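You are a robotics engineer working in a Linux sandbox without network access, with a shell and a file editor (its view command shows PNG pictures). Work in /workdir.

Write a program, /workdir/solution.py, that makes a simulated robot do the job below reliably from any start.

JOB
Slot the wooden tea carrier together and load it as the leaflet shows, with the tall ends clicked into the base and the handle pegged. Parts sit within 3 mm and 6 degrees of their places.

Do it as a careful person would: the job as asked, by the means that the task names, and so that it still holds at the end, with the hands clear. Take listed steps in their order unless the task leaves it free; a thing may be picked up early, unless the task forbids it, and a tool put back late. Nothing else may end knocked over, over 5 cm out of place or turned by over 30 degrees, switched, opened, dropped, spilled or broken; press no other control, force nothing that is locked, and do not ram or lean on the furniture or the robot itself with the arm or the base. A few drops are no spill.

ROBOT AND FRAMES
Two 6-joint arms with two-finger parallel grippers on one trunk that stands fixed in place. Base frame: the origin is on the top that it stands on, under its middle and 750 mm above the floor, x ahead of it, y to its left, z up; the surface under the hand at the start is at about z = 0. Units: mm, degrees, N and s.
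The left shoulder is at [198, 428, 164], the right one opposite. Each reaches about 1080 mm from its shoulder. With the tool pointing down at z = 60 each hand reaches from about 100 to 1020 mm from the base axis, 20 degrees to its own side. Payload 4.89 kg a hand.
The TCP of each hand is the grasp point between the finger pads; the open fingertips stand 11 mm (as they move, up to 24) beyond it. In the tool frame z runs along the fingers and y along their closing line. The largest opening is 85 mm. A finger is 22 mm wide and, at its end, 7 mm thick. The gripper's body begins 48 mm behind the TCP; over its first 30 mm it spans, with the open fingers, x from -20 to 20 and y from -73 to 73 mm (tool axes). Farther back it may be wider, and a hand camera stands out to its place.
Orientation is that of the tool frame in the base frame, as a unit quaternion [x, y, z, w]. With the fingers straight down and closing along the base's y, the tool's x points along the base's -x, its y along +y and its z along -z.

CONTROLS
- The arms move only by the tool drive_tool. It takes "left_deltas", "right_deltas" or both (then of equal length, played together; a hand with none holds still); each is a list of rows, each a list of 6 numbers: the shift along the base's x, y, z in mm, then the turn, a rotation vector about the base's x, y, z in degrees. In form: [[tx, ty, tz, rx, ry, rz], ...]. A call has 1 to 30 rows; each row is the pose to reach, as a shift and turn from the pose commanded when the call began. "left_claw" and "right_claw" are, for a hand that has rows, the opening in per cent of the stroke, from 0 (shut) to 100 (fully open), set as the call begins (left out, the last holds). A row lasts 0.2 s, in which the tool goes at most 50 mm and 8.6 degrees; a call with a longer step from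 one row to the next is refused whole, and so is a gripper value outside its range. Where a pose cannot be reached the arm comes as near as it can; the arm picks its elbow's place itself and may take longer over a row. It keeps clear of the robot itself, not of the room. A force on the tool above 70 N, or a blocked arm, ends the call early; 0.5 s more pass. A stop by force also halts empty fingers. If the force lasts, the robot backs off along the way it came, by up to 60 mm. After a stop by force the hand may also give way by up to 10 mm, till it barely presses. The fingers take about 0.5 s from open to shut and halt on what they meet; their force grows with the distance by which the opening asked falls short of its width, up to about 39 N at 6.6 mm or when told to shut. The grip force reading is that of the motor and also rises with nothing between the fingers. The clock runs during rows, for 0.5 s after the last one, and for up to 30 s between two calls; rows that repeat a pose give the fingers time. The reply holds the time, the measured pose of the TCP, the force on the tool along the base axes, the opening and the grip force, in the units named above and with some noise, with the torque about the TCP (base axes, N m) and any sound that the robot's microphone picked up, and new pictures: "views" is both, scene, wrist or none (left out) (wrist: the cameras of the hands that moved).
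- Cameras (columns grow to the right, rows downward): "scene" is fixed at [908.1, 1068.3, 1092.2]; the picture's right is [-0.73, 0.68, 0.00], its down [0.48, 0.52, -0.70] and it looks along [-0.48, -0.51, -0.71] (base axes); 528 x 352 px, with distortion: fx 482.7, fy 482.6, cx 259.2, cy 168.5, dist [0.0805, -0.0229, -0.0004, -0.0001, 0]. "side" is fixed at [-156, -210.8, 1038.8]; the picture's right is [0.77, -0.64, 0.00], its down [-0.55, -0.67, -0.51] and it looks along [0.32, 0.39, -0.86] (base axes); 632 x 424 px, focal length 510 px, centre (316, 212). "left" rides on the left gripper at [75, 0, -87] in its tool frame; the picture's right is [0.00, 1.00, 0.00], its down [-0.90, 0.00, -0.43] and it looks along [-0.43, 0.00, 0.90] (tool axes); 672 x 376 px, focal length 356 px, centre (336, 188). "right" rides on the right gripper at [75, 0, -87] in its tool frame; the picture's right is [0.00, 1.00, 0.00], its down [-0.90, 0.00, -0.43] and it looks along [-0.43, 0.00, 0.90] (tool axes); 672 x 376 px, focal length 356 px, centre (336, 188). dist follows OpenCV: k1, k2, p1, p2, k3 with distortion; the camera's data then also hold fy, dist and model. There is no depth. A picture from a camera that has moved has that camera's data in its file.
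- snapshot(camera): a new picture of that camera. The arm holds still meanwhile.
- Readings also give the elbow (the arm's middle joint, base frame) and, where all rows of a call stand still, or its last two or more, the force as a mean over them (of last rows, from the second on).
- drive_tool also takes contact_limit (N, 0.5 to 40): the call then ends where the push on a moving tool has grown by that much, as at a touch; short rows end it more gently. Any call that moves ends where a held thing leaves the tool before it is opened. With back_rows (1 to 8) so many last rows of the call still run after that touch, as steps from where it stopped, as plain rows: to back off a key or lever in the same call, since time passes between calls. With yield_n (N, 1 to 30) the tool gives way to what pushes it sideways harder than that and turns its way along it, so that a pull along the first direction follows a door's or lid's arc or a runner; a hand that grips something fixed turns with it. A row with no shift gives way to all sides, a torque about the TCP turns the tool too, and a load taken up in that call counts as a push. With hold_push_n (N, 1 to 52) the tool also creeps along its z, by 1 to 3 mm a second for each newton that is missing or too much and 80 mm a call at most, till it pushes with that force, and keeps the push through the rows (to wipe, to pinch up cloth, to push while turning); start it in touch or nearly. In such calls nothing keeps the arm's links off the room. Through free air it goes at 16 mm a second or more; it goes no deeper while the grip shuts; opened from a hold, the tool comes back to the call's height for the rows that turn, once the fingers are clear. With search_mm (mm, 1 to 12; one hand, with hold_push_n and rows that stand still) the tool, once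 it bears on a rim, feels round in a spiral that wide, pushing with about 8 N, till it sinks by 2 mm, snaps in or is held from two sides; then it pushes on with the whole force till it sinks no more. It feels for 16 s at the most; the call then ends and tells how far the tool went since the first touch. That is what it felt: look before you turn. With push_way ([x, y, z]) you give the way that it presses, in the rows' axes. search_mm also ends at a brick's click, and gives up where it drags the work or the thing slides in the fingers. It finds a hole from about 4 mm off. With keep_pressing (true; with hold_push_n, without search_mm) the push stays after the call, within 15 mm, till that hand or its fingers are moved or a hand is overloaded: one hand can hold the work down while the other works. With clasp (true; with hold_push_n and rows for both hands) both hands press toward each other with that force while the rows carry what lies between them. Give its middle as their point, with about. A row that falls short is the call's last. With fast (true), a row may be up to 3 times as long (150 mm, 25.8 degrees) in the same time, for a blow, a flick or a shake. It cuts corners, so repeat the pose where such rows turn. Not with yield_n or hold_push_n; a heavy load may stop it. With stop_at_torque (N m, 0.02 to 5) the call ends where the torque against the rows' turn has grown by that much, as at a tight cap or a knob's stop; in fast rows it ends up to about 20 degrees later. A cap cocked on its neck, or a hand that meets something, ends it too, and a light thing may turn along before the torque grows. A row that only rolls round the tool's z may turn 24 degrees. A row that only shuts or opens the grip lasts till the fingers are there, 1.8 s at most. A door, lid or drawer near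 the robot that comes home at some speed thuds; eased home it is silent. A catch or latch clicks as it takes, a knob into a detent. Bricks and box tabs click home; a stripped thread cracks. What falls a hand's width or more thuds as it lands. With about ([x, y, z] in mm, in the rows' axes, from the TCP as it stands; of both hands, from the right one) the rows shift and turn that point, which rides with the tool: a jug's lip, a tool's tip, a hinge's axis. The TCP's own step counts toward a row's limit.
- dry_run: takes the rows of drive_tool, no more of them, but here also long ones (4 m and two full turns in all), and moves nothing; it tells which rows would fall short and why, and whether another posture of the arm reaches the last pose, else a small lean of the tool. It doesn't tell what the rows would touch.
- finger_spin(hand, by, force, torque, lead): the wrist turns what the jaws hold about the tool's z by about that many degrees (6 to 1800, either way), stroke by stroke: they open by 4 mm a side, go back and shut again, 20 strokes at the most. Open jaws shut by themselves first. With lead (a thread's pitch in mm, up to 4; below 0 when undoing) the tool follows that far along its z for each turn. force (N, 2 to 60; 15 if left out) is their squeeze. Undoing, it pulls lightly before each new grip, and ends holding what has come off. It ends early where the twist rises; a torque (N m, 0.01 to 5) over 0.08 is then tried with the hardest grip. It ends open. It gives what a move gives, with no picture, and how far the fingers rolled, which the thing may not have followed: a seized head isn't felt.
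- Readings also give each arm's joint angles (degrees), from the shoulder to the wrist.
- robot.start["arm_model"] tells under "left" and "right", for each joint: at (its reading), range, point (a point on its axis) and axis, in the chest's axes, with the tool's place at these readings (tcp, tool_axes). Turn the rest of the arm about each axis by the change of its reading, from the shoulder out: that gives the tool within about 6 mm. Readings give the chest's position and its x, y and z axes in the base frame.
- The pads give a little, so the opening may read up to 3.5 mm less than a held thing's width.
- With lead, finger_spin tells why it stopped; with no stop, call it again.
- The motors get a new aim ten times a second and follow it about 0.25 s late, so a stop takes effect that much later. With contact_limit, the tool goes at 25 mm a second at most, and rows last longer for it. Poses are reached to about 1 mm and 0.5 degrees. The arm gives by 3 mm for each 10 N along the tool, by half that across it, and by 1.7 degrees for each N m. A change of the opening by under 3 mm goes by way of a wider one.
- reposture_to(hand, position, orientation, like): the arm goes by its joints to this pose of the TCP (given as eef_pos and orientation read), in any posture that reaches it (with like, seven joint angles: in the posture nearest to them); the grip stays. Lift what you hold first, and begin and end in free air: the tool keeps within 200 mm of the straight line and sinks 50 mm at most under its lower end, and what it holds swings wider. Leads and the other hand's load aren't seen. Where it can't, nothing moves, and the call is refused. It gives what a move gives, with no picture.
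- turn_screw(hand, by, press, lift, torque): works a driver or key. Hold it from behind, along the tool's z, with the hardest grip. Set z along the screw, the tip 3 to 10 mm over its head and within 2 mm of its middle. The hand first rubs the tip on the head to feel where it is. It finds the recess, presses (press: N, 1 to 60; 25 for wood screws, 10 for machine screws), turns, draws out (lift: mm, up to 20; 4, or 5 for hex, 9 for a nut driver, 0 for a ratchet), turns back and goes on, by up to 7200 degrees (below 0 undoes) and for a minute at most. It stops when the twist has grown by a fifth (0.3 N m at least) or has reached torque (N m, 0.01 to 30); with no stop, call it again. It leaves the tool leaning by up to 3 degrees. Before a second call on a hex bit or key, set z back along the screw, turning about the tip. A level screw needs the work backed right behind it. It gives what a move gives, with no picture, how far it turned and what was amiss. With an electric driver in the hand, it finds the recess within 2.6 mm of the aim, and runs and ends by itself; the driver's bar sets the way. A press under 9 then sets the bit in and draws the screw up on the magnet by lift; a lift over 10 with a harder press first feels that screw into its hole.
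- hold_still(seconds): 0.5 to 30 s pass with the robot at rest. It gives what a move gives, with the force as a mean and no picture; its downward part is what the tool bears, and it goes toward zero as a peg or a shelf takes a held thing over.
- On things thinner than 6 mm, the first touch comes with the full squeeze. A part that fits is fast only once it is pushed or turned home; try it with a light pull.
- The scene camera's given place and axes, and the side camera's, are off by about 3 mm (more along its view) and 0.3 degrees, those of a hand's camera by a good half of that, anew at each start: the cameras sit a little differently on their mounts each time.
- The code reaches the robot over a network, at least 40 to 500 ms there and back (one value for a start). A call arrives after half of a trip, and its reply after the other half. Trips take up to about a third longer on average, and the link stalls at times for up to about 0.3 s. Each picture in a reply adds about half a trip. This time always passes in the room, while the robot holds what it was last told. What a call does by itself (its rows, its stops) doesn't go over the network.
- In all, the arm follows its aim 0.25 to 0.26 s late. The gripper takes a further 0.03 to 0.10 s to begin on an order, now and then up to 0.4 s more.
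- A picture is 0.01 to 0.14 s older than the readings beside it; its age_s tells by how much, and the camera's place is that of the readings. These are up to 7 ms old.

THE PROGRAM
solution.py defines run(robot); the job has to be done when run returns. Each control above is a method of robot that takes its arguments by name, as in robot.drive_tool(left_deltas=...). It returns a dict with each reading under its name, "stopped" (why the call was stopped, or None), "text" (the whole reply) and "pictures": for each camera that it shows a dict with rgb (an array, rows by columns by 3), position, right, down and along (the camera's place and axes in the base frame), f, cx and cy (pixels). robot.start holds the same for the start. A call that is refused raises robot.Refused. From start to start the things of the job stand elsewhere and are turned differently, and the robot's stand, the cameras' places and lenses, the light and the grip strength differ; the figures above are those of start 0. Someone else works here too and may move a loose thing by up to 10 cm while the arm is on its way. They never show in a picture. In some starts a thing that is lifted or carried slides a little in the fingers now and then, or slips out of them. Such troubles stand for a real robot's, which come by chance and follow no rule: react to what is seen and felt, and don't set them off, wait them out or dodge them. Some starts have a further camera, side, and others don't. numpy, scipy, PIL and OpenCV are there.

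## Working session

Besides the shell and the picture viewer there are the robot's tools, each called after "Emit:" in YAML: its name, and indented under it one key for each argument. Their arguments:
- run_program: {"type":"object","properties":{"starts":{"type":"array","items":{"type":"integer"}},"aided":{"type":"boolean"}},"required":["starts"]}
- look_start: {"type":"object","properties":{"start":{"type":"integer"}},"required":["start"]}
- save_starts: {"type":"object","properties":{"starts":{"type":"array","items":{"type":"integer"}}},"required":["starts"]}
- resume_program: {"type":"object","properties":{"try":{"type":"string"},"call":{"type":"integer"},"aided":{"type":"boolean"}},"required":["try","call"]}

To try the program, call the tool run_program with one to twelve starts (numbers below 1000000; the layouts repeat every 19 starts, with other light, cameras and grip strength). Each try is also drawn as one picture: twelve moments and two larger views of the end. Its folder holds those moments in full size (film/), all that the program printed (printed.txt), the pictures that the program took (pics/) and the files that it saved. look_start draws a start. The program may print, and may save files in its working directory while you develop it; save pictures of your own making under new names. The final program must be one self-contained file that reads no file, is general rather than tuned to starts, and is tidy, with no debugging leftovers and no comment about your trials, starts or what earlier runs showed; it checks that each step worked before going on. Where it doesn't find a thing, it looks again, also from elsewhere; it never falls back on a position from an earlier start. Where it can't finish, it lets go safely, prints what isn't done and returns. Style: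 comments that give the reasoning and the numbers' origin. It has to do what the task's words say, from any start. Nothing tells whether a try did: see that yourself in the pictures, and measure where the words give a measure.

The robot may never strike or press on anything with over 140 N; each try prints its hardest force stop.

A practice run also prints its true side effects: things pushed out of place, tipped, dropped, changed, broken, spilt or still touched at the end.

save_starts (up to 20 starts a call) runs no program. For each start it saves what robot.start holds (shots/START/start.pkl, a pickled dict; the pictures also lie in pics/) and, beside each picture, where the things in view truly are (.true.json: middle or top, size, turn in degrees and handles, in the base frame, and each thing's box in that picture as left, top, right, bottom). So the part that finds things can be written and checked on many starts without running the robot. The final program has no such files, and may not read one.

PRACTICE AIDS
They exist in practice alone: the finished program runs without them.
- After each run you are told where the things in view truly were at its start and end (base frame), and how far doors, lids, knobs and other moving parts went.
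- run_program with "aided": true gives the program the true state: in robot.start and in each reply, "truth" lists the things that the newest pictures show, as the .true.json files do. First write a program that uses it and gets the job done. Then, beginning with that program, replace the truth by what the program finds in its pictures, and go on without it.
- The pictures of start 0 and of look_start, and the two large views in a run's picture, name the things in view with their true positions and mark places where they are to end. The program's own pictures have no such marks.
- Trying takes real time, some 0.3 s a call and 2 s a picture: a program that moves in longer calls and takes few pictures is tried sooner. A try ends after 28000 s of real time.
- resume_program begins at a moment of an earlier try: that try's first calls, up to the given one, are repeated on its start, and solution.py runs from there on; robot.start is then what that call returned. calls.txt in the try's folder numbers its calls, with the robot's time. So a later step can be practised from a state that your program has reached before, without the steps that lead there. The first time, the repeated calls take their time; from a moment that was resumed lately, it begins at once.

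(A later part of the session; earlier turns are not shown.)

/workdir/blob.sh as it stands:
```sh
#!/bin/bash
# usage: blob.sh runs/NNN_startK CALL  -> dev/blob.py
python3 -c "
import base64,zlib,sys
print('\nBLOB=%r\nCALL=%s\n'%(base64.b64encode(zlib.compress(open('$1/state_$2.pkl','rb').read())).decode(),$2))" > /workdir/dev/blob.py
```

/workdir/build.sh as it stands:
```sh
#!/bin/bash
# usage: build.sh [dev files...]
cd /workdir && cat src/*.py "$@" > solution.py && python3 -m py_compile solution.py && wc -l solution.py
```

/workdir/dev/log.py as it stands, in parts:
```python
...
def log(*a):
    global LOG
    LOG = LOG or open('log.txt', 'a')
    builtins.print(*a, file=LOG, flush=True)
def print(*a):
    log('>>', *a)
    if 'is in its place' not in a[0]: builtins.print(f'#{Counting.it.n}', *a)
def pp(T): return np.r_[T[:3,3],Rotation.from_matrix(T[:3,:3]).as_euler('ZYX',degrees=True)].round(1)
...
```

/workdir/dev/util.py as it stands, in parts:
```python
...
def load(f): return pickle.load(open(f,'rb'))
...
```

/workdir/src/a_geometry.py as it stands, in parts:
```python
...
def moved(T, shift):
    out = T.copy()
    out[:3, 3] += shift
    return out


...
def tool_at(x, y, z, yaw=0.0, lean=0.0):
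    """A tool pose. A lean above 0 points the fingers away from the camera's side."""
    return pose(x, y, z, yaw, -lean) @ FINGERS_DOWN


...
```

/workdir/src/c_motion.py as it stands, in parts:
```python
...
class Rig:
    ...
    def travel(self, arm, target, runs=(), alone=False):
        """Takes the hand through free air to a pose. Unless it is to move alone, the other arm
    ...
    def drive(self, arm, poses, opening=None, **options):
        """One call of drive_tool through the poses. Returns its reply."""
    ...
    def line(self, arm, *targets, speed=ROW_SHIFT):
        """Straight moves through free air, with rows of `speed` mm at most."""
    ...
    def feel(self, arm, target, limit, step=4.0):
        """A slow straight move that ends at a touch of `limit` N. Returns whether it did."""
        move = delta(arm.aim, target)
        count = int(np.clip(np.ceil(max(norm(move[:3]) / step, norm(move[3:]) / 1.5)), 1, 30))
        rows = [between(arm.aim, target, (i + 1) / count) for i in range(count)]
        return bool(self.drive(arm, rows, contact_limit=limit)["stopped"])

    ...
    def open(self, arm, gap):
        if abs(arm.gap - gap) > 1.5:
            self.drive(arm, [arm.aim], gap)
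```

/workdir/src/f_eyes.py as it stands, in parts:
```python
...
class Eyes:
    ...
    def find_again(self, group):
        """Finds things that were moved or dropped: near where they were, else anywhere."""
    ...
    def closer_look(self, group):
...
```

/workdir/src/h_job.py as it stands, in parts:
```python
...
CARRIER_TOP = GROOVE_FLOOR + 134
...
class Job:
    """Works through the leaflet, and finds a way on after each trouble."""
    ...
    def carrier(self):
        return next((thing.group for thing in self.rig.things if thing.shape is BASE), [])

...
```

```bash
cd /workdir && for n in 2 3; do echo ---- $n; sed 's/np.float64//g' runs/025_start$n/log.txt | sed -n '/GRASP handle/,$p' | grep -v 'no room\|== step' | cut -c1-175 | tail -n +14 | head -64; done
```

```text
---- 2
   #263 t503 l 1 {'left_claw': 0.0} [470.8 581.   48.4] F [-0.4  0.   1.4] gap 18.3 left joints allow a turn about the tool's z of: [150.0, -200.0]
 grasped at [329.6 553.9  24.   10.7  -0.   -0. ] hold off [ 1.9  0.   0.5  0.  -0.1  0. ]
   #264 t504 l 4  [470.2 580.8  67.4] F [-0.2 -0.3 -1. ] gap 18.3 left joints allow a turn about the tool's z of: [150.0, -200.0]
   #265 t506 l 5  [470.5 579.  193. ] F [-0.1  0.1 -0.7] gap 18.3 left joints allow a turn about the tool's z of: [150.0, -200.0]
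   #266 t507 r 1  [  78.7 -194.8  636.6] F [ 0.1  0.  -0.4] gap 16.0 right joints allow a turn about the tool's z of: [170.0, -170.0]
   #267 t511 l 15  [239.9 178.3 229.9] F [ 0.8 -0.2 -0.9] gap 18.3 left joints allow a turn about the tool's z of: [110.0, -230.0]
   #268 t515 l 15  [-59.7 281.7 191.6] F [ 0.  -0.9 -0.5] gap 18.3 left joints allow a turn about the tool's z of: [70.0, -270.0]
   #269 snap left
 confirm base False [0. 0. 0.] 0.0
>> Trouble: the base is not where it was.
   #270 t520 r 13  [324.3 138.8 412.2] F [ 0.   0.3 -0.8] gap 16.0 right joints allow a turn about the tool's z of: [230.0, -110.0]
   #271 snap right
   #272 t525 r 14  [  16.7 -199.2  638.1] F [ 0.1  0.9 -0.5] gap 16.0 right joints allow a turn about the tool's z of: [170.0, -170.0]
   #273 t526 l 1  [-59.2 281.  192.6] F [ 0.1 -0.2  0. ] gap 18.3 left joints allow a turn about the tool's z of: [70.0, -270.0]
   #274 snap left
 confirm base False [0. 0. 0.] 0.0
   #275 t528 r 1  [  16.7 -199.3  637.7] F [ 0.4  0.2 -0.4] gap 16.0 right joints allow a turn about the tool's z of: [170.0, -170.0]
   #276 t532 l 16  [338.6 154.  335.8] F [-0.4 -0.5 -0.6] gap 18.3 left joints allow a turn about the tool's z of: [90.0, -250.0]
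   #277 snap left
 confirm base True [-0.5 -0.7  0.4] 0.73
   #278 t533 r 1  [  16.7 -199.3  637.7] F [ 0.8 -0.5 -0.2] gap 16.0 right joints allow a turn about the tool's z of: [170.0, -170.0]
   #279 t537 l 16  [-60.2 278.6 190.9] F [-0.3  0.6 -1.4] gap 18.3 left joints allow a turn about the tool's z of: [70.0, -270.0]
   #280 t539 l 5  [-61.8 278.5 140.8] F [-0.4  0.2 -0.3] gap 18.3 left joints allow a turn about the tool's z of: [70.0, -270.0]
   #281 snap left
   #282 t544 r 15  [152.7  49.1 229. ] F [ 0.3  0.5 -0.5] gap 16.0 right joints allow a turn about the tool's z of: [190.0, -160.0]
   #283 snap right
 measured 2 slip [-0.6 -0.1 -0.3  0.2 -0.5 -0.2] host moved [ 0.6 -2.7 -0.5 -0.1 -0.  -0.7] support [(0.79), (0.85)] to goal [-281.7   -0.6   -1.1    1.     0.9    0.4]
   #284 t546 l 2  [-60.5 280.7 140.2] F [ 0.6 -0.7 -0.4] gap 18.3 left joints allow a turn about the tool's z of: [70.0, -270.0]
   #285 t547 l 2  [-60.5 282.2 140. ] F [-0.6 -0.2 -0.1] gap 18.3 left joints allow a turn about the tool's z of: [70.0, -270.0]
   #286 t548 l 2  [-60.7 282.1 140.1] F [-0.8  0.3 -0.8] gap 18.3 left joints allow a turn about the tool's z of: [70.0, -270.0]
   #287 t550 l 5 {'contact_limit': 5} [-38.9 271.2 139.8] F [-5.   1.9 -0.4] gap 18.3 left joints allow a turn about the tool's z of: [60.0, -280.0]
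  slide False [-257.3   -0.3    0.8   -0.3   -0.3    0.1]
   #288 snap left
   #289 snap right
 measured 2 slip [ 7.8 -0.1 -8.4  0.2 -1.9 -0.1] host moved [-1.9 -1.6  0.3 -0.  -0.  -1.9] support [(0.4), (0.75)] to goal [-250.8   -7.8    6.5    1.7    1.7    0.3]
   #290 t554 l 5 {'contact_limit': 6} [-59.8 295.3 129.9] F [-0.2 -0.1 -0.1] gap 18.3 left joints allow a turn about the tool's z of: [80.0, -100.0]
>> Trouble: the handle bar does not go into its place as it is held.
   #291 t557 l 8 {'contact_limit': 8} [-57.8 293.4 194.3] F [-0.3 -0.3 -0.2] gap 18.3 left joints allow a turn about the tool's z of: [70.0, -270.0]
>> Not done: handle bar not in its place, peg not in its place, peg not in its place, cup not in its place, cup not in its place, cup not in its place, cup not in its place, s
== end at #291 real 401s cpu 43s
---- 3
   #290 t564 l 6 {'contact_limit': 5} [290.8 526.8  47.4] F [0.3 1.  0. ] gap 34.5 left joints allow a turn about the tool's z of: [290.0, -50.0]
   #291 t565 l 1 {'left_claw': 0.0} [291.1 526.1  47.4] F [0.  0.  0.2] gap 18.0 left joints allow a turn about the tool's z of: [290.0, -50.0]
 grasped at [427.2 523.3  24.   -1.5   0.    0. ] hold off [-0.9  0.   1.1  0.  -0.2  0. ]
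   #292 t566 l 4  [291.4 526.9  67.2] F [ 0.7  1.2 -0.4] gap 18.0 left joints allow a turn about the tool's z of: [290.0, -50.0]
   #293 t568 l 5  [288.5 529.1 186.1] F [ 0.  -0.5 -0.9] gap 18.0 left joints allow a turn about the tool's z of: [290.0, -50.0]
   #294 t569 r 1  [  16.  -200.9  637.1] F [-0.1  0.6 -0.3] gap 16.4 right joints allow a turn about the tool's z of: [170.0, -170.0]
   #295 t573 l 14  [299.5 506.4 186.1] F [-0.3  0.1 -0.7] gap 18.0 left joints allow a turn about the tool's z of: [210.0, -130.0]
   #296 snap left
 confirm base False [0. 0. 0.] 0.0
   #297 t574 r 1  [  16.  -200.9  637.1] F [ 0.3  0.9 -0.7] gap 16.4 right joints allow a turn about the tool's z of: [170.0, -170.0]
   #298 t578 l 14  [257.9  87.4 332.3] F [-0.9  0.9 -0.4] gap 18.0 left joints allow a turn about the tool's z of: [210.0, -130.0]
   #299 snap left
 confirm base True [ 1.2  1.  -0.1] 0.77
   #300 t579 r 1  [  16.  -200.9  637.1] F [-0.3 -0.2  0.1] gap 16.4 right joints allow a turn about the tool's z of: [170.0, -170.0]
   #301 t583 l 14  [299.7 508.1 186.8] F [ 0.2 -0.2 -0.4] gap 18.0 left joints allow a turn about the tool's z of: [210.0, -130.0]
   #302 t585 l 5  [299.4 505.7 136.3] F [0.7 0.2 0.4] gap 18.0 left joints allow a turn about the tool's z of: [210.0, -130.0]
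   #303 snap left
   #304 t590 r 20  [424.3 239.1 228.7] F [0.1 0.8 0.1] gap 16.4 right joints allow a turn about the tool's z of: [310.0, -30.0]
   #305 snap right
 measured 2 slip [ 0.5  0.9  0.4 -0.1 -0.3  0.3] host moved [ 0.3 -2.4 -0.1  0.1 -0.   0. ] support [(0.83), (0.79)] to goal [-279.7   -3.4   -5.2   -0.4    0.5   -0.3]
   #306 t593 l 2  [301.2 506.3 140.7] F [ 0.7  0.3 -0.9] gap 18.0 left joints allow a turn about the tool's z of: [210.0, -130.0]
   #307 t594 l 2  [301.3 506.5 139.3] F [-0.4  0.1  0. ] gap 18.0 left joints allow a turn about the tool's z of: [210.0, -130.0]
   #308 t595 l 2  [302.4 506.5 139.7] F [-0.5 -0.6  0.3] gap 18.0 left joints allow a turn about the tool's z of: [210.0, -130.0]
   #309 t596 l 5 {'contact_limit': 5} [303.7 483.2 138.9] F [ 0.4  3.3 -0.9] gap 18.0 left joints allow a turn about the tool's z of: [220.0, -130.0] heard: pop, pop
  slide False [-256.8    2.1   -1.9    0.3    0.2    0. ]
   #310 snap left
   #311 snap right
 measured 2 slip [ 1.  -0.4 -0.   0.1  0.1 -0.2] host moved [-3.4 -1.3  0.   0.  -0.   0.2] support [(0.83), (0.79)] to goal [-260.6    2.3   -1.6    0.2    0.2    0.1]
   #312 t601 l 30 {'contact_limit': 5} [304.2 449.7 139.8] F [-0.1 -0.6 -0.9] gap 18.0 left joints allow a turn about the tool's z of: [220.0, -120.0] stopped in row 6 (left h
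  slide False [-225.6    1.3   -0.3    0.    -0.1    0.1]
   #313 snap left
   #314 snap right
 measured 2 slip [-3.2 -0.1 -0.4  0.  -0.3 -0.1] host moved [ 0.3  1.   0.1 -0.   0.  -0.9] support [(0.79), (0.79)] to goal [-230.    -1.4   -0.5    1.     0.3    0. ]
   #315 t606 l 7 {'contact_limit': 6} [307.3 503.9 140.4] F [ 0.3 -0.2 -1.4] gap 18.0 left joints allow a turn about the tool's z of: [210.0, -130.0]
>> Trouble: the handle bar does not go into its place as it is held.
   #316 t608 l 7 {'contact_limit': 8} [307.9 504.6 190.9] F [-0.6 -0.4  0.7] gap 18.0 left joints allow a turn about the tool's z of: [210.0, -130.0]
   #317 t613 r 20  [  79.4 -200.2  636.1] F [ 0.5 -0.1  0.3] gap 16.4 right joints allow a turn about the tool's z of: [170.0, -170.0]
   #318 t618 l 15  [569.  140.8 290.8] F [-0.3 -0.5 -1. ] gap 18.0 left joints allow a turn about the tool's z of: [170.0, -170.0]
   #319 t621 l 14  [ 326.9 -327.7  191.9] F [-0.6 -0.1 -0.6] gap 18.0 left joints allow a turn about the tool's z of: [140.0, -200.0]
   #320 snap left
 confirm base False [0. 0. 0.] 0.0
   #321 t623 r 1  [  79.6 -200.   636.1] F [-0.1 -0.2 -0.6] gap 16.4 right joints allow a turn about the tool's z of: [170.0, -170.0]
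   #322 t626 l 14  [256.8  88.5 333.7] F [ 0.   1.  -0.2] gap 18.0 left joints allow a turn about the tool's z of: [210.0, -130.0]
   #323 snap left
 confirm base False [0. 0. 0.] 0.03
>> Trouble: the base is not where it was.
   #324 t630 l 6  [130.6  98.8 435.8] F [ 0.9 -0.2 -0.2] gap 18.0 left joints allow a turn about the tool's z of: [230.0, -120.0]
   #325 snap left
>> Not done: handle bar not in its place, peg not in its place, peg not in its place, cup not in its place, cup not in its place, cup not in its place, cup not in its place, s
== end at #325 real 473s cpu 48s
```

```bash
cd /workdir && cat dev/sheet.py dev/crop.py; python3 - <<'EOF'
import pickle
for n in (303,305,310,311,314):
    t=pickle.load(open(f'runs/025_start3/truth_{n}.pkl','rb'))
    for x in (t if isinstance(t,list) else t.get('things',t)):
        if 'base' in x['name'] or 'bar' in x['name'] or 'tall' in x['name']: print(n,x)
EOF
grep '#309\|#312' runs/025_start3/log.txt | sed 's/left joints allow[^]]*]//' ; python3 dev/sheet.py 0.6 2 runs/025_start3/m305_0.jpg runs/025_start3/m305_1.jpg runs/025_start3/m311_1.jpg runs/025_start3/m314_1.jpg runs/025_start2/m283_1.jpg runs/025_start2/m289_1.jpg
```

```text
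import sys,cv2,numpy as np
# usage: sheet.py scale cols files...
s,c=float(sys.argv[1]),int(sys.argv[2]); ims=[cv2.imread(f) for f in sys.argv[3:]]
ims=[cv2.resize(i,None,fx=s,fy=s,interpolation=cv2.INTER_AREA) for i in ims]
for i,f in zip(ims,sys.argv[3:]): cv2.putText(i,f.split('/')[-1],(4,16),0,.5,(0,255,255))
H,W=max(i.shape[0] for i in ims),max(i.shape[1] for i in ims)
ims=[np.pad(i,((0,H-i.shape[0]+2),(0,W-i.shape[1]+2),(0,0))) for i in ims]
while len(ims)%c: ims.append(0*ims[0])
cv2.imwrite('/workdir/v/sv.png',np.vstack([np.hstack(ims[k:k+c]) for k in range(0,len(ims),c)]))
import sys,cv2,numpy as np
# crop.py gain scale cols  file:x0,y0,x1,y1 ...   (coordinates in the picture turned by 180)
g,s,c=float(sys.argv[1]),float(sys.argv[2]),int(sys.argv[3]); ims=[]
for a in sys.argv[4:]:
    f,b=a.split(':'); im=cv2.imread(f)[::-1,::-1]; x0,y0,x1,y1=map(int,b.split(',')); im=im[y0:y1,x0:x1]
    im=(255*(im/255.)**(1/g)).astype(np.uint8); im=cv2.resize(im,None,fx=s,fy=s,interpolation=cv2.INTER_CUBIC); cv2.putText(im,f.split('/')[-1],(4,16),0,.5,(0,255,255)); ims.append(im)
H,W=max(i.shape[0] for i in ims),max(i.shape[1] for i in ims)
ims=[np.pad(i,((0,H-i.shape[0]+2),(0,W-i.shape[1]+2),(0,0))) for i in ims]
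while len(ims)%c: ims.append(0*ims[0])
cv2.imwrite('/workdir/v/sv.png',np.vstack([np.hstack(ims[k:k+c]) for k in range(0,len(ims),c)]))
303 {'name': 'grooved base', 'centre': [313.0, 89.0, 9.0], 'size': [268.0, 196.0, 18.0], 'yaw': -88.0, 'tilt': 0, 'foot_top_z': [0.0, 18.0]}
303 {'name': 'handle bar', 'centre': [304.0, 369.0, 119.0], 'size': [298.0, 18.0, 14.0], 'yaw': -88.0, 'tilt': 0, 'foot_top_z': [111.0, 127.0]}
305 {'name': 'grooved base', 'centre': [313.0, 89.0, 9.0], 'size': [268.0, 196.0, 18.0], 'yaw': -88.0, 'tilt': 0, 'foot_top_z': [0.0, 18.0]}
305 {'name': 'handle bar', 'centre': [304.0, 369.0, 119.0], 'size': [298.0, 18.0, 14.0], 'yaw': -88.0, 'tilt': 0, 'foot_top_z': [111.0, 127.0]}
310 {'name': 'grooved base', 'centre': [314.0, 86.0, 9.0], 'size': [268.0, 196.0, 18.0], 'yaw': -88.0, 'tilt': 0, 'foot_top_z': [0.0, 18.0]}
310 {'name': 'handle bar', 'centre': [310.0, 346.0, 123.0], 'size': [298.0, 18.0, 14.0], 'yaw': -87.0, 'tilt': 0, 'foot_top_z': [116.0, 130.0]}
311 {'name': 'grooved base', 'centre': [314.0, 86.0, 9.0], 'size': [268.0, 196.0, 18.0], 'yaw': -88.0, 'tilt': 0, 'foot_top_z': [0.0, 18.0]}
311 {'name': 'handle bar', 'centre': [310.0, 346.0, 123.0], 'size': [298.0, 18.0, 14.0], 'yaw': -87.0, 'tilt': 0, 'foot_top_z': [116.0, 130.0]}
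314 {'name': 'grooved base', 'centre': [314.0, 53.0, 9.0], 'size': [268.0, 196.0, 18.0], 'yaw': -89.0, 'tilt': 0, 'foot_top_z': [0.0, 18.0]}
314 {'name': 'handle bar', 'centre': [310.0, 316.0, 123.0], 'size': [298.0, 18.0, 14.0], 'yaw': -88.0, 'tilt': 0, 'foot_top_z': [116.0, 131.0]}
   #309 t596 l 5 {'contact_limit': 5} [303.7 483.2 138.9] F [ 0.4  3.3 -0.9] gap 18.0  heard: pop, pop
   #312 t601 l 30 {'contact_limit': 5} [304.2 449.7 139.8] F [-0.1 -0.6 -0.9] gap 18.0  stopped in row 6 (left hand): the force on the tool changed by as much as was asked; the commanded pose now lies on the row's line, as far along as the tool got
```

View /workdir/v/sv.png

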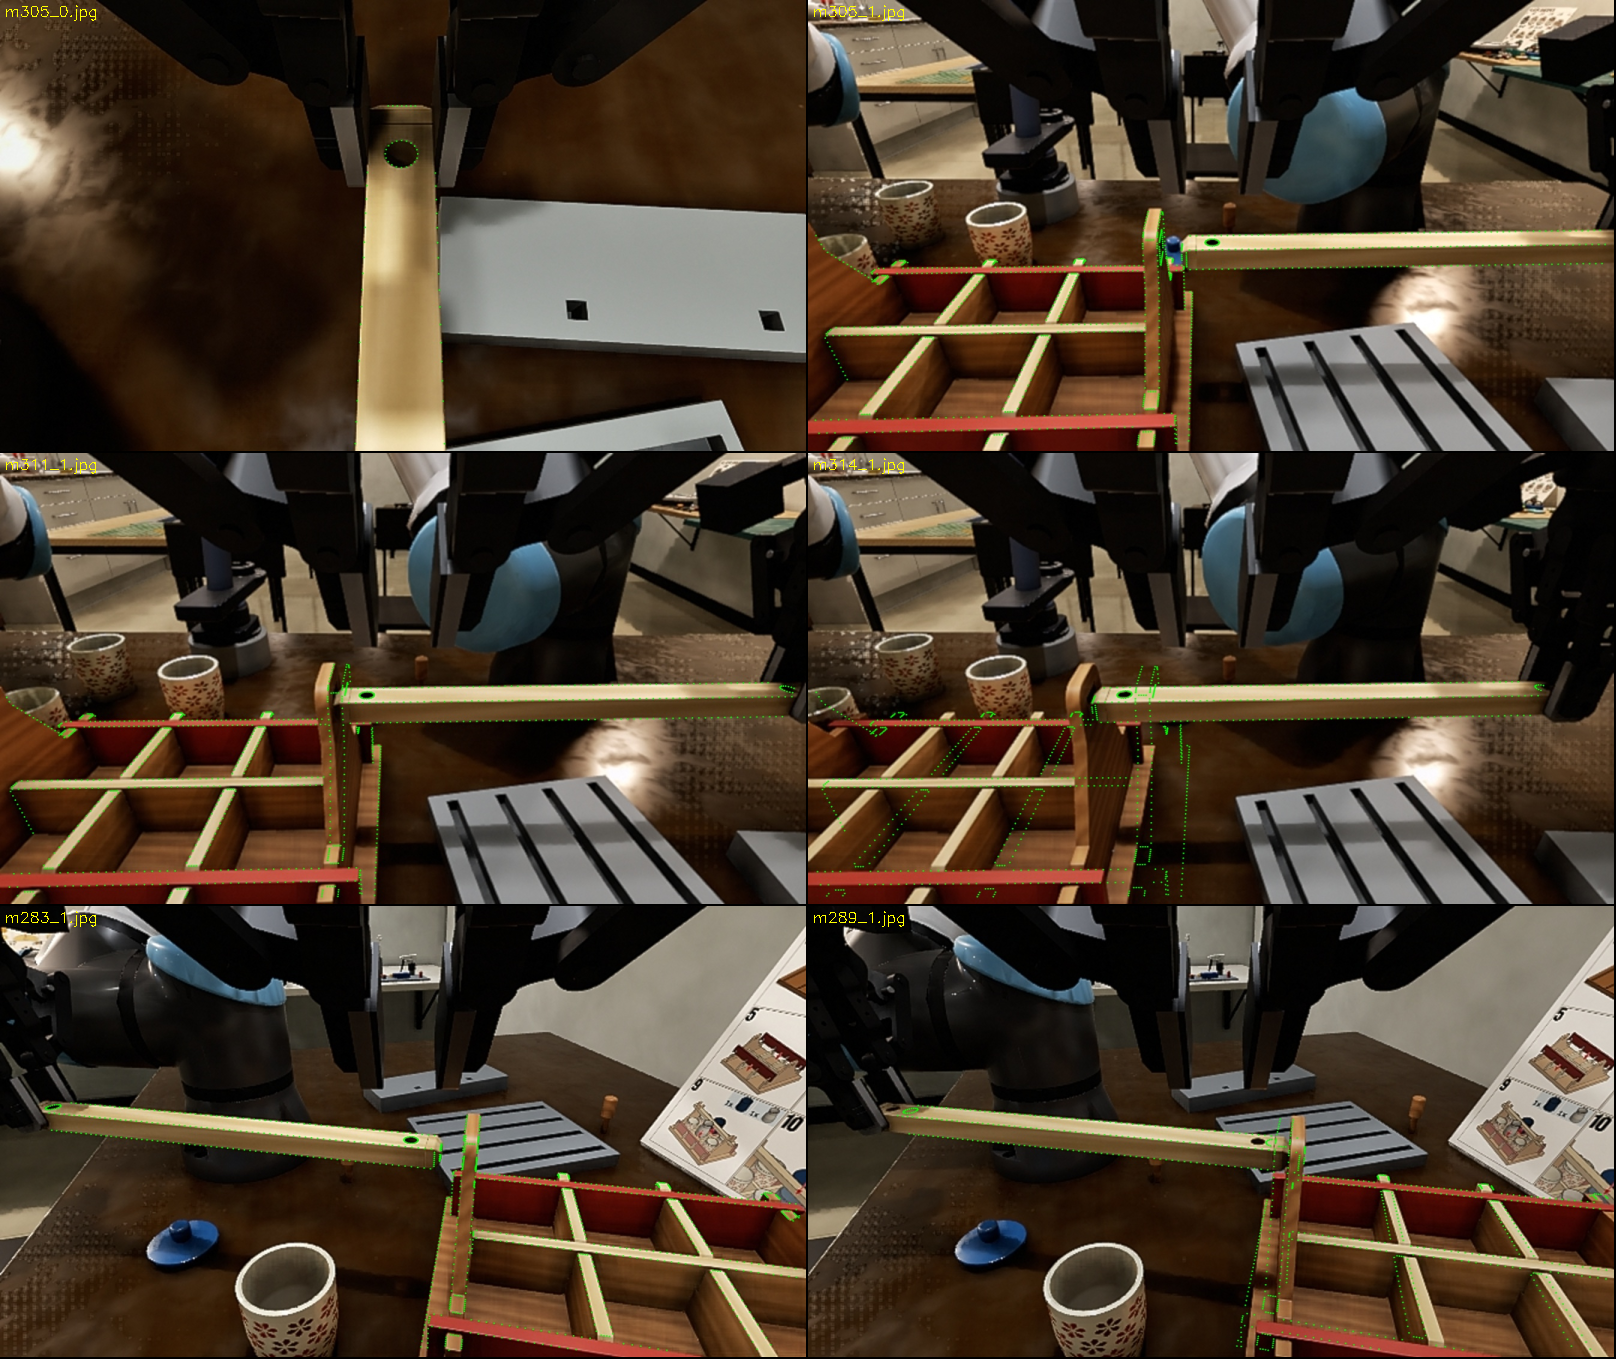

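```bash
cd /workdir && for n in 1 2 3; do echo -- $n; grep 'heard' runs/025_start$n/log.txt | sed 's/\(left\|right\) joints allow[^]]*]//; s/stopped in row.*tool got//; s/felt round.*heard/heard/' | cut -c1-230; done; grep -h -i 'pop' runs/0[01]*/printed.txt runs/02[0-4]*/printed.txt | head; ls runs/025_start3 | grep -v 'pkl\|jpg'; sed -n '1,5p' runs/025_start3/calls.txt
```

```text
-- 1
   #64 t123 r 2 {'hold_push_n': 16, 'push_way': [0, 0, -1], 'search_mm': 3} [303.   30.4 125.6] F [-0.8 -1.3  1.8] gap 8.0  the right tool went since the first touch: [0.1, -0.3, -0.8] heard: snap stopped in row 2 (right hand): it
   #93 t169 r 2 {'hold_push_n': 16, 'push_way': [0, 0, -1], 'search_mm': 3} [ 307.6 -197.   125. ] F [ 0.5  0.  -0.1] gap 8.0  the right tool went since the first touch: [0.2, 0.5, -9.7] heard: snap stopped in row 2 (right hand): 
-- 2
   #58 t129 r 2 {'hold_push_n': 16, 'push_way': [0, 0, -1], 'search_mm': 3} [424.7  48.7 123.8] F [-0.5 -1.6  1.5] gap 7.7  the right tool went since the first touch: [-0.5, -0.5, -8.0] heard: snap stopped in row 2 (right hand): i
   #86 t178 l 10 {'contact_limit': 5} [219.  148.7 127.2] F [-0.4  0.   0.2] gap 7.9  heard: snap 
-- 3
   #56 t116 r 10 {'contact_limit': 5} [309.6 204.2 123.5] F [ 0.   0.3 -2.8] gap 7.9  heard: snap 
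   #86 t169 l 2 {'hold_push_n': 16, 'push_way': [0, 0, -1], 'search_mm': 3} [318.7 -24.1 127.3] F [-0.4  1.4 -0.9] gap 8.1  the left tool went since the first touch: [-0.4, 0.3, -0.9] heard: snap stopped in row 2 (left hand): it s
   #309 t596 l 5 {'contact_limit': 5} [303.7 483.2 138.9] F [ 0.4  3.3 -0.9] gap 18.0  heard: pop, pop
calls.txt
film
film.png
log.txt
pics
printed.txt
solution.py
1 1.8 s drive_tool
2 3.5 s drive_tool
3 6.2 s drive_tool
4 6.3 s snapshot
5 10.1 s drive_tool
```

```bash
cd /workdir && ls runs/025_start3/state_3*; cat > dev/x5.py <<'EOF'

def work(s):
    rig=s.rig; arm=rig.arms[1]
    s.eyes.find_again(s.carrier); s.eyes.closer_look(s.carrier)
    def heard(tag): builtins.print(tag, rig.heard, arm.force, pp(arm.tool)[:3]); rig.heard.clear()
    rig.drive(arm,[arm.aim],0)
    def press(x):
        b=s.carrier[0].pose
        for yaw in (90,270,0,180):
            T=b@tool_at(x,0,CARRIER_TOP+24+8,yaw)
            try: rig.travel(arm,moved(T,30*Z)); break
            except NoWay: pass
        rig.line(arm,T); rig.heard.clear(); rig.feel(arm,moved(T,-14*Z),3,2); heard(f'touch {x}')
        rig.drive(arm,[arm.aim]*8,hold_push_n=16,push_way=[0,0,-1]); heard('press')
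        rig.line(arm,moved(T,30*Z))
    press(114); press(-114)
    # push the neck sideways
    for step in (0.5,6):
        s.eyes.closer_look(s.carrier)
        b=s.carrier[0].pose; T=b@tool_at(114+4+11+5,0,123+24,0)
        rig.travel(arm,moved(T,60*Z)); rig.line(arm,T)
        for k in range(4 if step<1 else 1):
            rig.feel(arm,moved(arm.aim,-(3 if step<1 else 14)*b[:3,0]),8,step); heard(f'push {step}')
        rig.line(arm,T,moved(T,60*Z))
    s.eyes.closer_look(s.carrier)
    press(114); press(-114)
Job.work=work; Job.finish=lambda s: None
EOF
./blob.sh runs/025_start3 316; ./build.sh dev/log.py dev/blob.py dev/x5.py
```

```text
runs/025_start3/state_316.pkl
runs/025_start3/state_323.pkl
runs/025_start3/state_325.pkl
runs/025_start3/state_33.pkl
2513 solution.py
```

Emit:
resume_program:
  try: "025_start3"
  call: 316
  aided: true

```text
start 3: the program ran to its end; ended at 631 s after 11 calls; force stops 0; side effects: carrier handle is still touched; picture: runs/026_start3/film.png
truly, at the start (base frame, mm): grooved base middle [314.0, 90.0, 9.0], turned -88.0 degrees; cross board middle [358.0, 371.0, 31.0], turned -79.0 degrees; cross board middle [365.0, 332.0, 31.0], turned -79.0 degrees; centre board middle [397.0, -207.0, 26.0], turned -86.0 degrees; side rail middle [437.0, -204.0, 26.0], turned -86.0 degrees; side rail middle [477.0, -201.0, 26.0], turned -86.0 degrees; handle bar middle [429.0, 524.0, 31.0], turned -1.0 degrees; locking peg middle [251.0, 613.0, 25.0], turned 105.0 degrees; flowered tea cup middle [223.0, -93.0, 34.0], turned -89.0 degrees; flowered tea cup middle [151.0, 20.0, 34.0], turned -177.0 degrees; flowered tea cup middle [306.0, -295.0, 34.0], turned -7.0 degrees; flowered tea cup middle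 [89.0, -113.0, 34.0], turned -20.0 degrees; steel creamer middle [275.0, -176.0, 37.0], turned -162.0 degrees; blue sugar pot middle [206.0, -280.0, 29.0], turned 157.0 degrees; blue pot lid middle [126.0, 195.0, 14.0], turned 56.0 degrees; tall end board middle [350.0, 410.0, 72.0], turned -79.0 degrees
truly, at the end (base frame, mm): grooved base middle [314.0, 53.0, 9.0], turned -89.0 degrees; cross board middle [315.0, 15.0, 34.0], turned 91.0 degrees; cross board middle [313.0, 91.0, 34.0], turned 91.0 degrees; centre board middle [314.0, 52.0, 39.0], turned -89.0 degrees; side rail middle [240.0, 51.0, 39.0], turned -89.0 degrees; side rail middle [388.0, 54.0, 39.0], turned -89.0 degrees; handle bar middle [311.0, 371.0, 173.0], turned -89.0 degrees; locking peg middle [85.0, 258.0, 25.0], turned 144.0 degrees; locking peg middle [251.0, 613.0, 25.0], turned 105.0 degrees; flowered tea cup middle [223.0, -107.0, 34.0], turned -87.0 degrees; flowered tea cup middle [151.0, 20.0, 34.0], turned -177.0 degrees; flowered tea cup middle [306.0, -295.0, 34.0], turned -7.0 degrees; flowered tea cup middle [89.0, -113.0, 34.0], turned -20.0 degrees; steel creamer middle [275.0, -176.0, 37.0], turned -162.0 degrees; blue sugar pot middle [206.0, -280.0, 29.0], turned 157.0 degrees; blue pot lid middle [126.0, 195.0, 14.0], turned 56.0 degrees
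touch 114 ['heard: snap'] [ 0.5 -0.4  0.7] [316.6 -63.6 167.6]
press [] [-6.2 -0.1 16.3] [316.8 -63.8 167.5]
touch -114 ['heard: snap'] [-0.2 -0.1  1.1] [310.5 163.7 167.7]
press [] [-2.  -4.  14.3] [310.4 163.8 167.5]
#327 Giving up: no free way for the right hand to [316. -82. 207.].
```

```bash
cd /workdir
cat > dev/tr.py <<'EOF'
"tr.py run name from to : truth of things whose name contains `name` at snapshots"
import pickle,glob,sys,re
run,name,a,b=sys.argv[1],sys.argv[2],int(sys.argv[3]),int(sys.argv[4]); last={}
zmin=float(sys.argv[5]) if len(sys.argv)>5 else -1
for n in sorted(int(re.findall(r'\d+',f.split('/')[-1])[0]) for f in glob.glob(f'runs/{run}/truth_*.pkl')):
    if a<=n<=b:
        t=[(x['centre'],x['yaw'],x['tilt']) for x in pickle.load(open(f'runs/{run}/truth_{n}.pkl','rb')) if name in x['name'] and x['centre'][2]>zmin]
        if t and t!=last: print(n,*t); last=t
EOF
python3 dev/tr.py 025_start1 creamer 930 1160; echo; python3 dev/tr.py 025_start1 cup 690 910 100; echo;  python3 dev/tr.py 025_start1 peg 440 690 100; ls runs/025_start1/m*.jpg | sed 's/.*\///' | sort -V | tr '\n' ' '
```

```text
934 ([135.0, -84.0, 37.0], -62.0, 0)
950 ([263.0, -85.0, 204.0], -87.0, 0)
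952 ([261.0, -85.0, 193.0], -87.0, 0)
966 ([260.0, -86.0, 188.0], -87.0, 5)
979 ([259.0, -87.0, 55.0], -86.0, 0)
998 ([262.0, -85.0, 188.0], -88.0, 2)
1011 ([265.0, -82.0, 55.0], -87.0, 0)
1030 ([264.0, -84.0, 191.0], -89.0, 3)
1033 ([252.0, -90.0, 194.0], -89.0, 12)
1035 ([251.0, -90.0, 181.0], -89.0, 12)
1048 ([251.0, -89.0, 181.0], -89.0, 12)
1059 ([250.0, -87.0, 182.0], -89.0, 13)
1075 ([114.0, -131.0, 48.0], -44.0, 12)
1082 ([113.0, -130.0, 51.0], -43.0, 15)
1088 ([114.0, -129.0, 52.0], -44.0, 14)
1097 ([124.0, -114.0, 53.0], 136.0, 11)
1103 ([125.0, -116.0, 53.0], 137.0, 9)
1117 ([128.0, -113.0, 37.0], 135.0, 0)
1127 ([260.0, -87.0, 199.0], -92.0, 1)
1129 ([262.0, -87.0, 187.0], -92.0, 0)
1142 ([267.0, -86.0, 55.0], -92.0, 0)

724 ([343.0, -162.0, 200.0], -135.0, 1)
726 ([342.0, -162.0, 187.0], -135.0, 1)
755 ([262.0, -9.0, 199.0], 155.0, 1)
757 ([262.0, -12.0, 186.0], 155.0, 1)
784 ([261.0, -7.0, 186.0], 160.0, 1)
810 ([260.0, -160.0, 200.0], -145.0, 2)
812 ([260.0, -160.0, 188.0], -145.0, 2)
836 ([342.0, -9.0, 196.0], 14.0, 1)
838 ([344.0, -11.0, 187.0], 14.0, 1)
870 ([346.0, -10.0, 186.0], 17.0, 2)
874 ([340.0, -6.0, 197.0], 32.0, 10)
876 ([340.0, -6.0, 185.0], 32.0, 10)
890 ([342.0, -10.0, 184.0], 32.0, 6)

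443 ([303.0, -215.0, 130.0], 80.0, 0)
454 ([304.0, 44.0, 192.0], 88.0, 1) ([303.0, -215.0, 130.0], 80.0, 0)
456 ([303.0, 46.0, 175.0], 88.0, 1) ([303.0, -215.0, 130.0], 80.0, 0)
483 ([301.0, 45.0, 175.0], 87.0, 1) ([302.0, -214.0, 130.0], 80.0, 0)
509 ([302.0, 46.0, 175.0], 87.0, 0) ([302.0, -214.0, 130.0], 79.0, 0)
545 ([303.0, 46.0, 191.0], -93.0, 1) ([301.0, -214.0, 130.0], 79.0, 0)
547 ([303.0, 46.0, 175.0], -93.0, 1) ([301.0, -214.0, 130.0], 79.0, 0)
578 ([305.0, 45.0, 175.0], -93.0, 0) ([301.0, -214.0, 130.0], 79.0, 0)
611 ([304.0, 46.0, 174.0], -93.0, 0) ([302.0, -214.0, 130.0], 80.0, 0)
643 ([302.0, -214.0, 130.0], 79.0, 0)
665 ([308.0, 52.0, 193.0], -92.0, 1) ([302.0, -214.0, 130.0], 79.0, 0)
667 ([307.0, 53.0, 177.0], -92.0, 1) ([302.0, -214.0, 130.0], 79.0, 0)
m58_0.jpg m58_1.jpg m87_0.jpg m87_1.jpg m115_0.jpg m115_1.jpg m143_0.jpg m143_1.jpg m171_0.jpg m171_1.jpg m208_0.jpg m208_1.jpg m235_0.jpg m235_1.jpg m262_0.jpg m262_1.jpg m290_0.jpg m290_1.jpg m320_0.jpg m320_1.jpg m353_0.jpg m353_1.jpg m392_0.jpg m392_1.jpg m398_0.jpg m398_1.jpg m401_0.jpg m401_1.jpg m404_0.jpg m404_1.jpg m427_0.jpg m456_0.jpg m483_0.jpg m509_0.jpg m547_0.jpg m578_0.jpg m611_0.jpg m643_0.jpg m667_0.jpg m698_0.jpg m726_0.jpg m757_0.jpg m784_0.jpg m812_0.jpg m838_0.jpg m870_0.jpg m876_0.jpg m890_0.jpg m921_0.jpg m952_0.jpg m966_0.jpg m998_0.jpg m1030_0.jpg m1035_0.jpg m1048_0.jpg m1059_0.jpg m1075_0.jpg m1082_0.jpg m1088_0.jpg m1097_0.jpg m1103_0.jpg m1129_0.jpg m1160_0.jpg 
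```

```bash
cd /workdir && cat > dev/lg.sh <<'EOF'
#!/bin/bash
# lg.sh run from to : log lines between two call numbers
awk -v a=$2 -v b=$3 '/^   #[0-9]+ /{n=substr($1,2)+0} n>=a && n<=b' /workdir/runs/$1/log.txt | sed 's/np.float64//g; s/\(left\|right\) joints allow[^]]*]//g; s/stopped in row \([0-9]*\).*tool got/STOP\1/; s/contact_limit/cl/; s/  */ /g' | cut -c1-${4:-170}
EOF
chmod +x dev/lg.sh; dev/lg.sh 025_start1 456 482; dev/lg.sh 025_start1 697 706;  python3 dev/tr.py 025_start1 'bar' 400 700; python3 dev/crop.py 1.6 2.2 3 runs/025_start1/pics/456_right.png:216,100,456,330 runs/025_start1/pics/547_right.png:216,100,456,330 runs/025_start1/pics/427_right.png:216,100,456,330; python3 - <<'EOF'
import cv2,numpy as np
a=cv2.imread('/workdir/v/sv.png'); ims=[cv2.resize(cv2.imread(f'/workdir/runs/025_start1/m{n}_0.jpg')[200:660,432:912],None,fx=1.1,fy=1.1) for n in (456,547,427)]
b=np.hstack([np.pad(i,((0,0),(0,2),(0,0))) for i in ims]); cv2.imwrite('/workdir/v/sv.png',np.vstack([a,b[:,:a.shape[1]]]))
EOF
```

```text
 #456 snap right
 measured 1 slip [-0.6 -0. -0.4 -0. -0.2 0. ] host moved [ 0.6 -0.1 0.4 -0.1 -0. 0.1] support [(0.47)] to goal [-0.9 0.3 45.4 0.2 -0.1 -0. ]
 #457 t837 r 1 {'cl': 3} [302.6 43.8 202.4] F [ 0.2 -0.5 -0.9] gap 14.9 
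 #458 t840 r 27 {'cl': 3} [302.6 43.7 180.3] F [-0.4 0.5 0.4] gap 14.9 STOP13
 #459 t841 r 1 [302.8 43.6 184.4] F [0.4 0.3 0.8] gap 14.9 
 #460 t842 r 1 {'cl': 3} [302.6 48. 184.2] F [ 0.8 0.1 -0.3] gap 14.9 
 #461 t843 r 2 [303.3 47.4 184.2] F [-0.3 0. -0.2] gap 14.9 
 #462 t844 r 2 [303.4 47.4 184.2] F [1.4 0. 0.7] gap 14.9 
 #463 t845 r 2 [302.9 46.5 184.2] F [-0.8 0. 0.5] gap 14.9 
 #464 t846 r 19 {'cl': 3} [303.3 46.4 182. ] F [0.3 0.1 1.3] gap 14.9 STOP4
 #465 t847 r 1 [302.6 46.4 185.4] F [ 0.3 0.4 -0.4] gap 14.9 
 #466 t848 r 2 {'cl': 3} [303.5 39.8 185.2] F [-0.3 0.5 -0.6] gap 14.9 
 #467 t849 r 2 [304.1 41. 186.6] F [-0.4 0.4 -0.2] gap 14.9 
 #468 t850 r 2 [301.8 40. 185.1] F [ 0.7 -0.3 0.2] gap 14.9 
 #469 t851 r 2 [303. 40.9 186.6] F [ 0.4 0.8 -0.1] gap 14.9 
 #470 t853 r 19 {'cl': 3} [302.9 40.8 181.9] F [0.9 0.2 1.4] gap 14.9 STOP4
 #471 t854 r 1 [302.7 40.8 185.9] F [-0.2 0.4 0.4] gap 14.9 
 #472 t855 r 3 {'cl': 3} [303.2 50.4 185.8] F [ 0.5 -0.3 -0.7] gap 14.9 
 #473 t856 r 19 {'cl': 3} [303.3 50.6 181.9] F [-0.6 -0.7 1.4] gap 14.9 STOP5
 #474 t857 r 1 [302. 50.8 185. ] F [-0.1 0.6 0.6] gap 14.9 
 #475 t859 r 4 {'cl': 3} [302.6 36.4 185.5] F [ 0.1 -0.3 0.1] gap 14.9 
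 #476 t860 r 2 [303.1 36.3 185.4] F [ 0.4 0.1 -0.5] gap 14.9 
 #477 t861 r 2 [303. 36.1 186.3] F [-0.2 -1. -0.5] gap 14.9 
 #478 t862 r 2 [303.3 36.9 186.1] F [-0.2 0. 0.4] gap 14.9 
 #479 t863 r 19 {'cl': 3} [303.1 37.6 182. ] F [-0.2 -0.4 0.8] gap 14.9 STOP4
 #480 t864 r 1 [302.6 38.2 185.7] F [0.5 0.2 1.1] gap 14.9 
 peg False [-5.4 -0.2 29.4 -0.1 -0.2 -0.4]
 #481 t866 r 3 {'cl': 6} [300.7 43.3 202.4] F [-0.3 -0.4 0. ] gap 14.9 
 #482 t866 r 1 [300.9 43.2 202.2] F [ 0.5 0.7 -0.1] gap 14.9 
 #697 t1129 l 1 [304.5 47.3 201.1] F [ 0.6 0.3 -0.3] gap 14.6 
 #698 snap left
 measured 1 slip [ 0.1 0. 0. 0. 0. -0. ] host moved [-0.3 0.1 0.3 0.1 -0. -0.1] support [(0.28)] to goal [ 0.4 1.2 45.6 0.1 0.1 0.4]
 #699 t1130 l 1 {'cl': 3} [304.4 47.3 202.1] F [ 0.9 -0.3 0.2] gap 14.6 
 #700 t1131 l 2 [303.4 46.6 201.8] F [ 0.6 -0.4 -0.2] gap 14.6 
 #701 t1132 l 2 [303.7 46.7 201.7] F [0. 0. 0.3] gap 14.6 
 #702 t1134 l 2 [303.6 46.6 201.6] F [0.2 1.1 0.2] gap 14.6 
 #703 t1139 l 27 {'cl': 3} [302.8 47.3 156.1] F [ 0.4 -0.5 0.6] gap 14.6 STOP25
 peg True [-0.6 -0.8 0.3 0.1 0.3 -0.1]
 #704 t1140 l 1 {'left_claw': 28.235294117647058} [302.8 47.3 156. ] F [-0.8 -0.4 0.3] gap 24.5 
 #705 t1142 l 6 [303.4 45.9 185. ] F [0.1 0.1 0.3] gap 24.5 
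 #706 t1143 l 1 [303.6 46. 190.6] F [0.4 0.1 0. ] gap 24.5 
400 ([303.0, -136.0, 124.0], 90.0, 0)
403 ([304.0, -114.0, 123.0], 90.0, 0)
409 ([303.0, -85.0, 122.0], 90.0, 0)
483 ([303.0, -84.0, 122.0], 90.0, 0)[ WARN:0@0.008] global loadsave.cpp:275 findDecoder imread_('runs/025_start1/pics/456_right.png'): can't open/read file: check file path/integrity
Traceback (most recent call last):
  File "/workdir/dev/crop.py", line 5, in <module>
    f,b=a.split(':'); im=cv2.imread(f)[::-1,::-1]; x0,y0,x1,y1=map(int,b.split(',')); im=im[y0:y1,x0:x1]
                         ~~~~~~~~~~~~~^^^^^^^^^^^
TypeError: 'NoneType' object is not subscriptable
Traceback (most recent call last):
  File "<stdin>", line 3, in <module>
ValueError: all the input array dimensions except for the concatenation axis must match exactly, but along dimension 1, the array at index 0 has size 1616 and the array at index 1 has size 1590
```

View /workdir/v/sv.png

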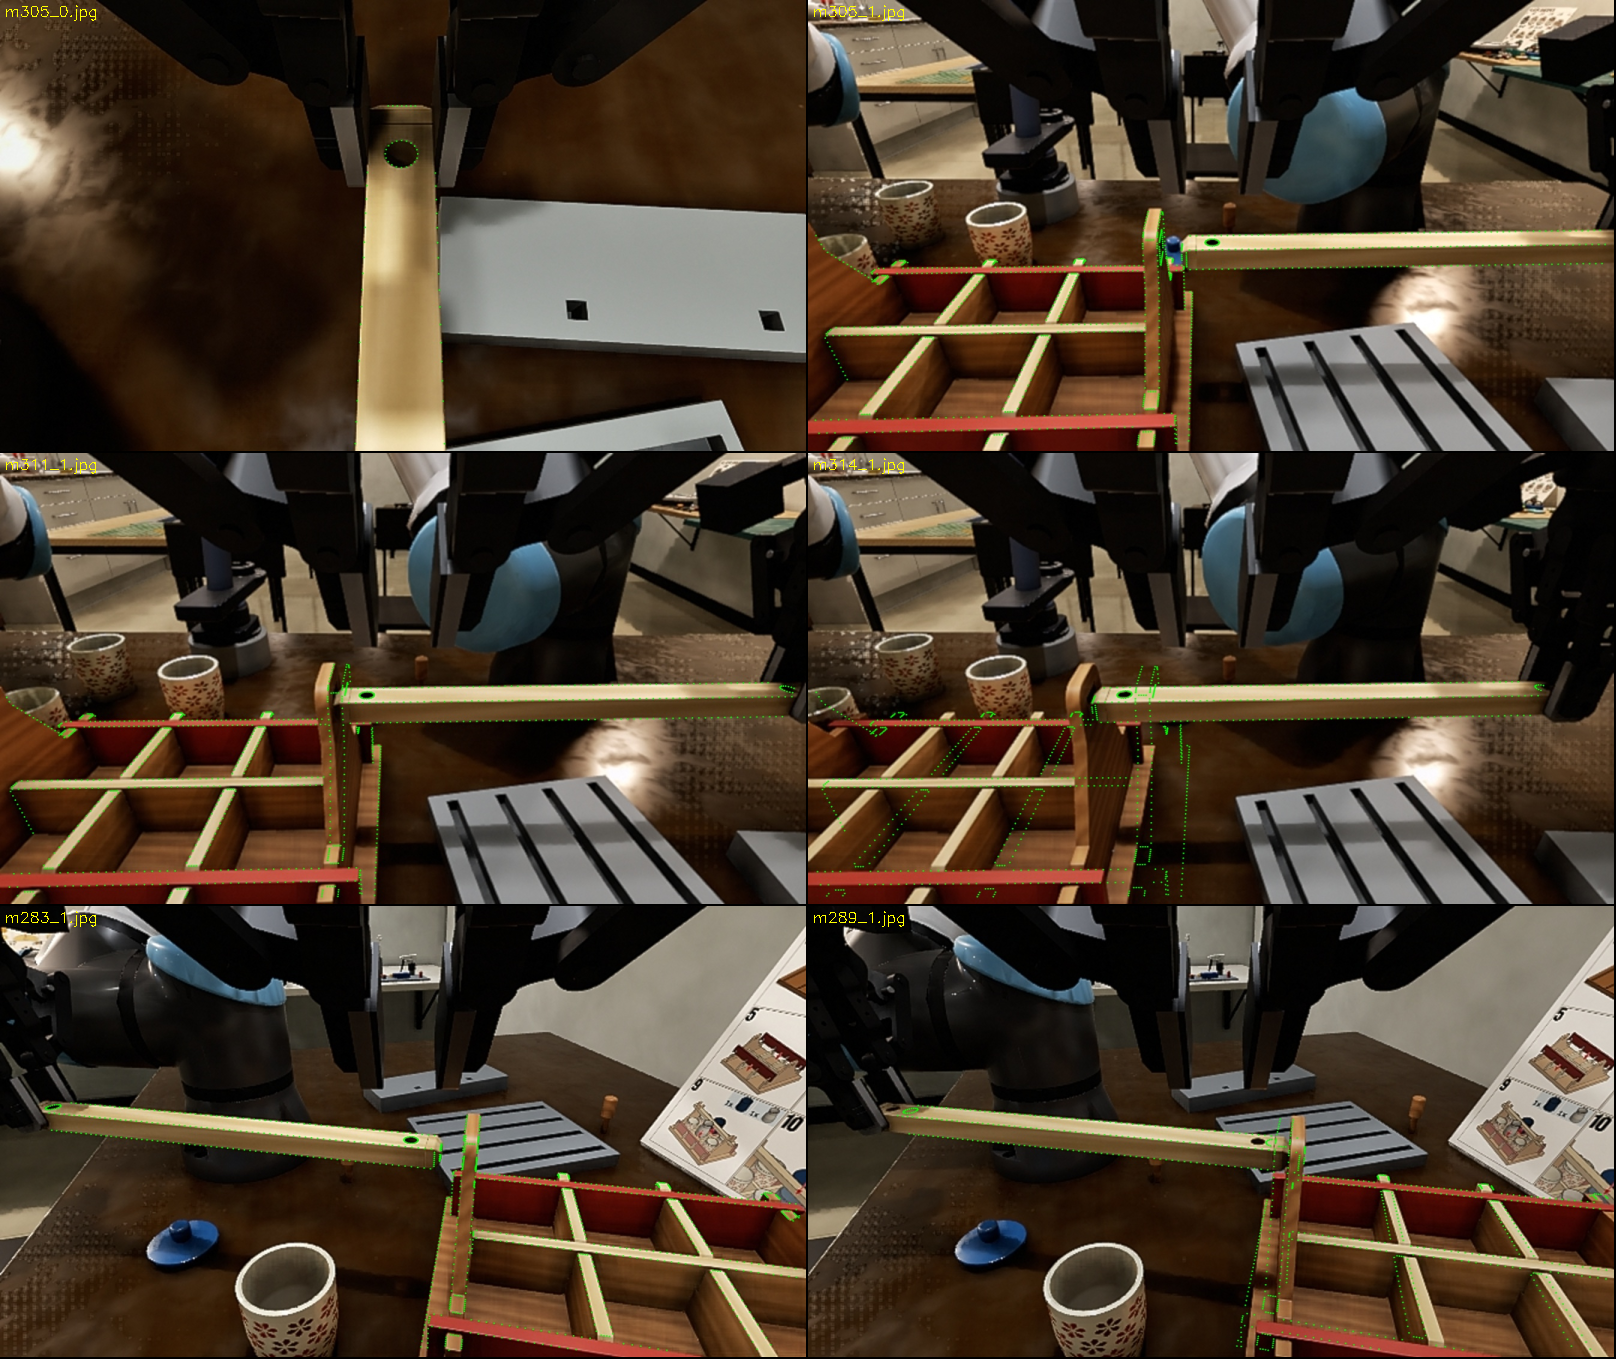

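```bash
cd /workdir && ls runs/025_start1/pics | sort -V | sed -n '1,12p;$p' | tr '\n' ' '; ls runs/025_start1/pics | wc -l; ls runs/025_start1/c*.jpg | sed 's/.*\///' | sort -V | tail -12 | tr '\n' ' '; python3 - <<'EOF'
import cv2,numpy as np
d='/workdir/runs/025_start1/'
ims=[cv2.imread(d+f) for f in ('m952_0.jpg','m1129_0.jpg','c1142_0.jpg','c982_1.jpg','c1014_1.jpg','m870_0.jpg')]
ims=[(255*(i[130:730,372:972]/255.)**.7).astype(np.uint8) for i in ims]
cv2.imwrite('/workdir/v/sv.png',cv2.resize(np.vstack([np.hstack(ims[:3]),np.hstack(ims[3:])]),None,fx=.85,fy=.85,interpolation=cv2.INTER_AREA)); print('ok')
EOF
```

```text
000_left.json 000_left.png 000_right.json 000_right.png 000_scene.json 000_scene.png 000_side.json 000_side.png 005_left.json 005_left.png 007_right.json 007_right.png 1241_left.png 374
c854_0.jpg c854_1.jpg c903_0.jpg c934_0.jpg c979_0.jpg c982_0.jpg c982_1.jpg c1011_0.jpg c1014_0.jpg c1014_1.jpg c1142_0.jpg c1173_0.jpg ok
```

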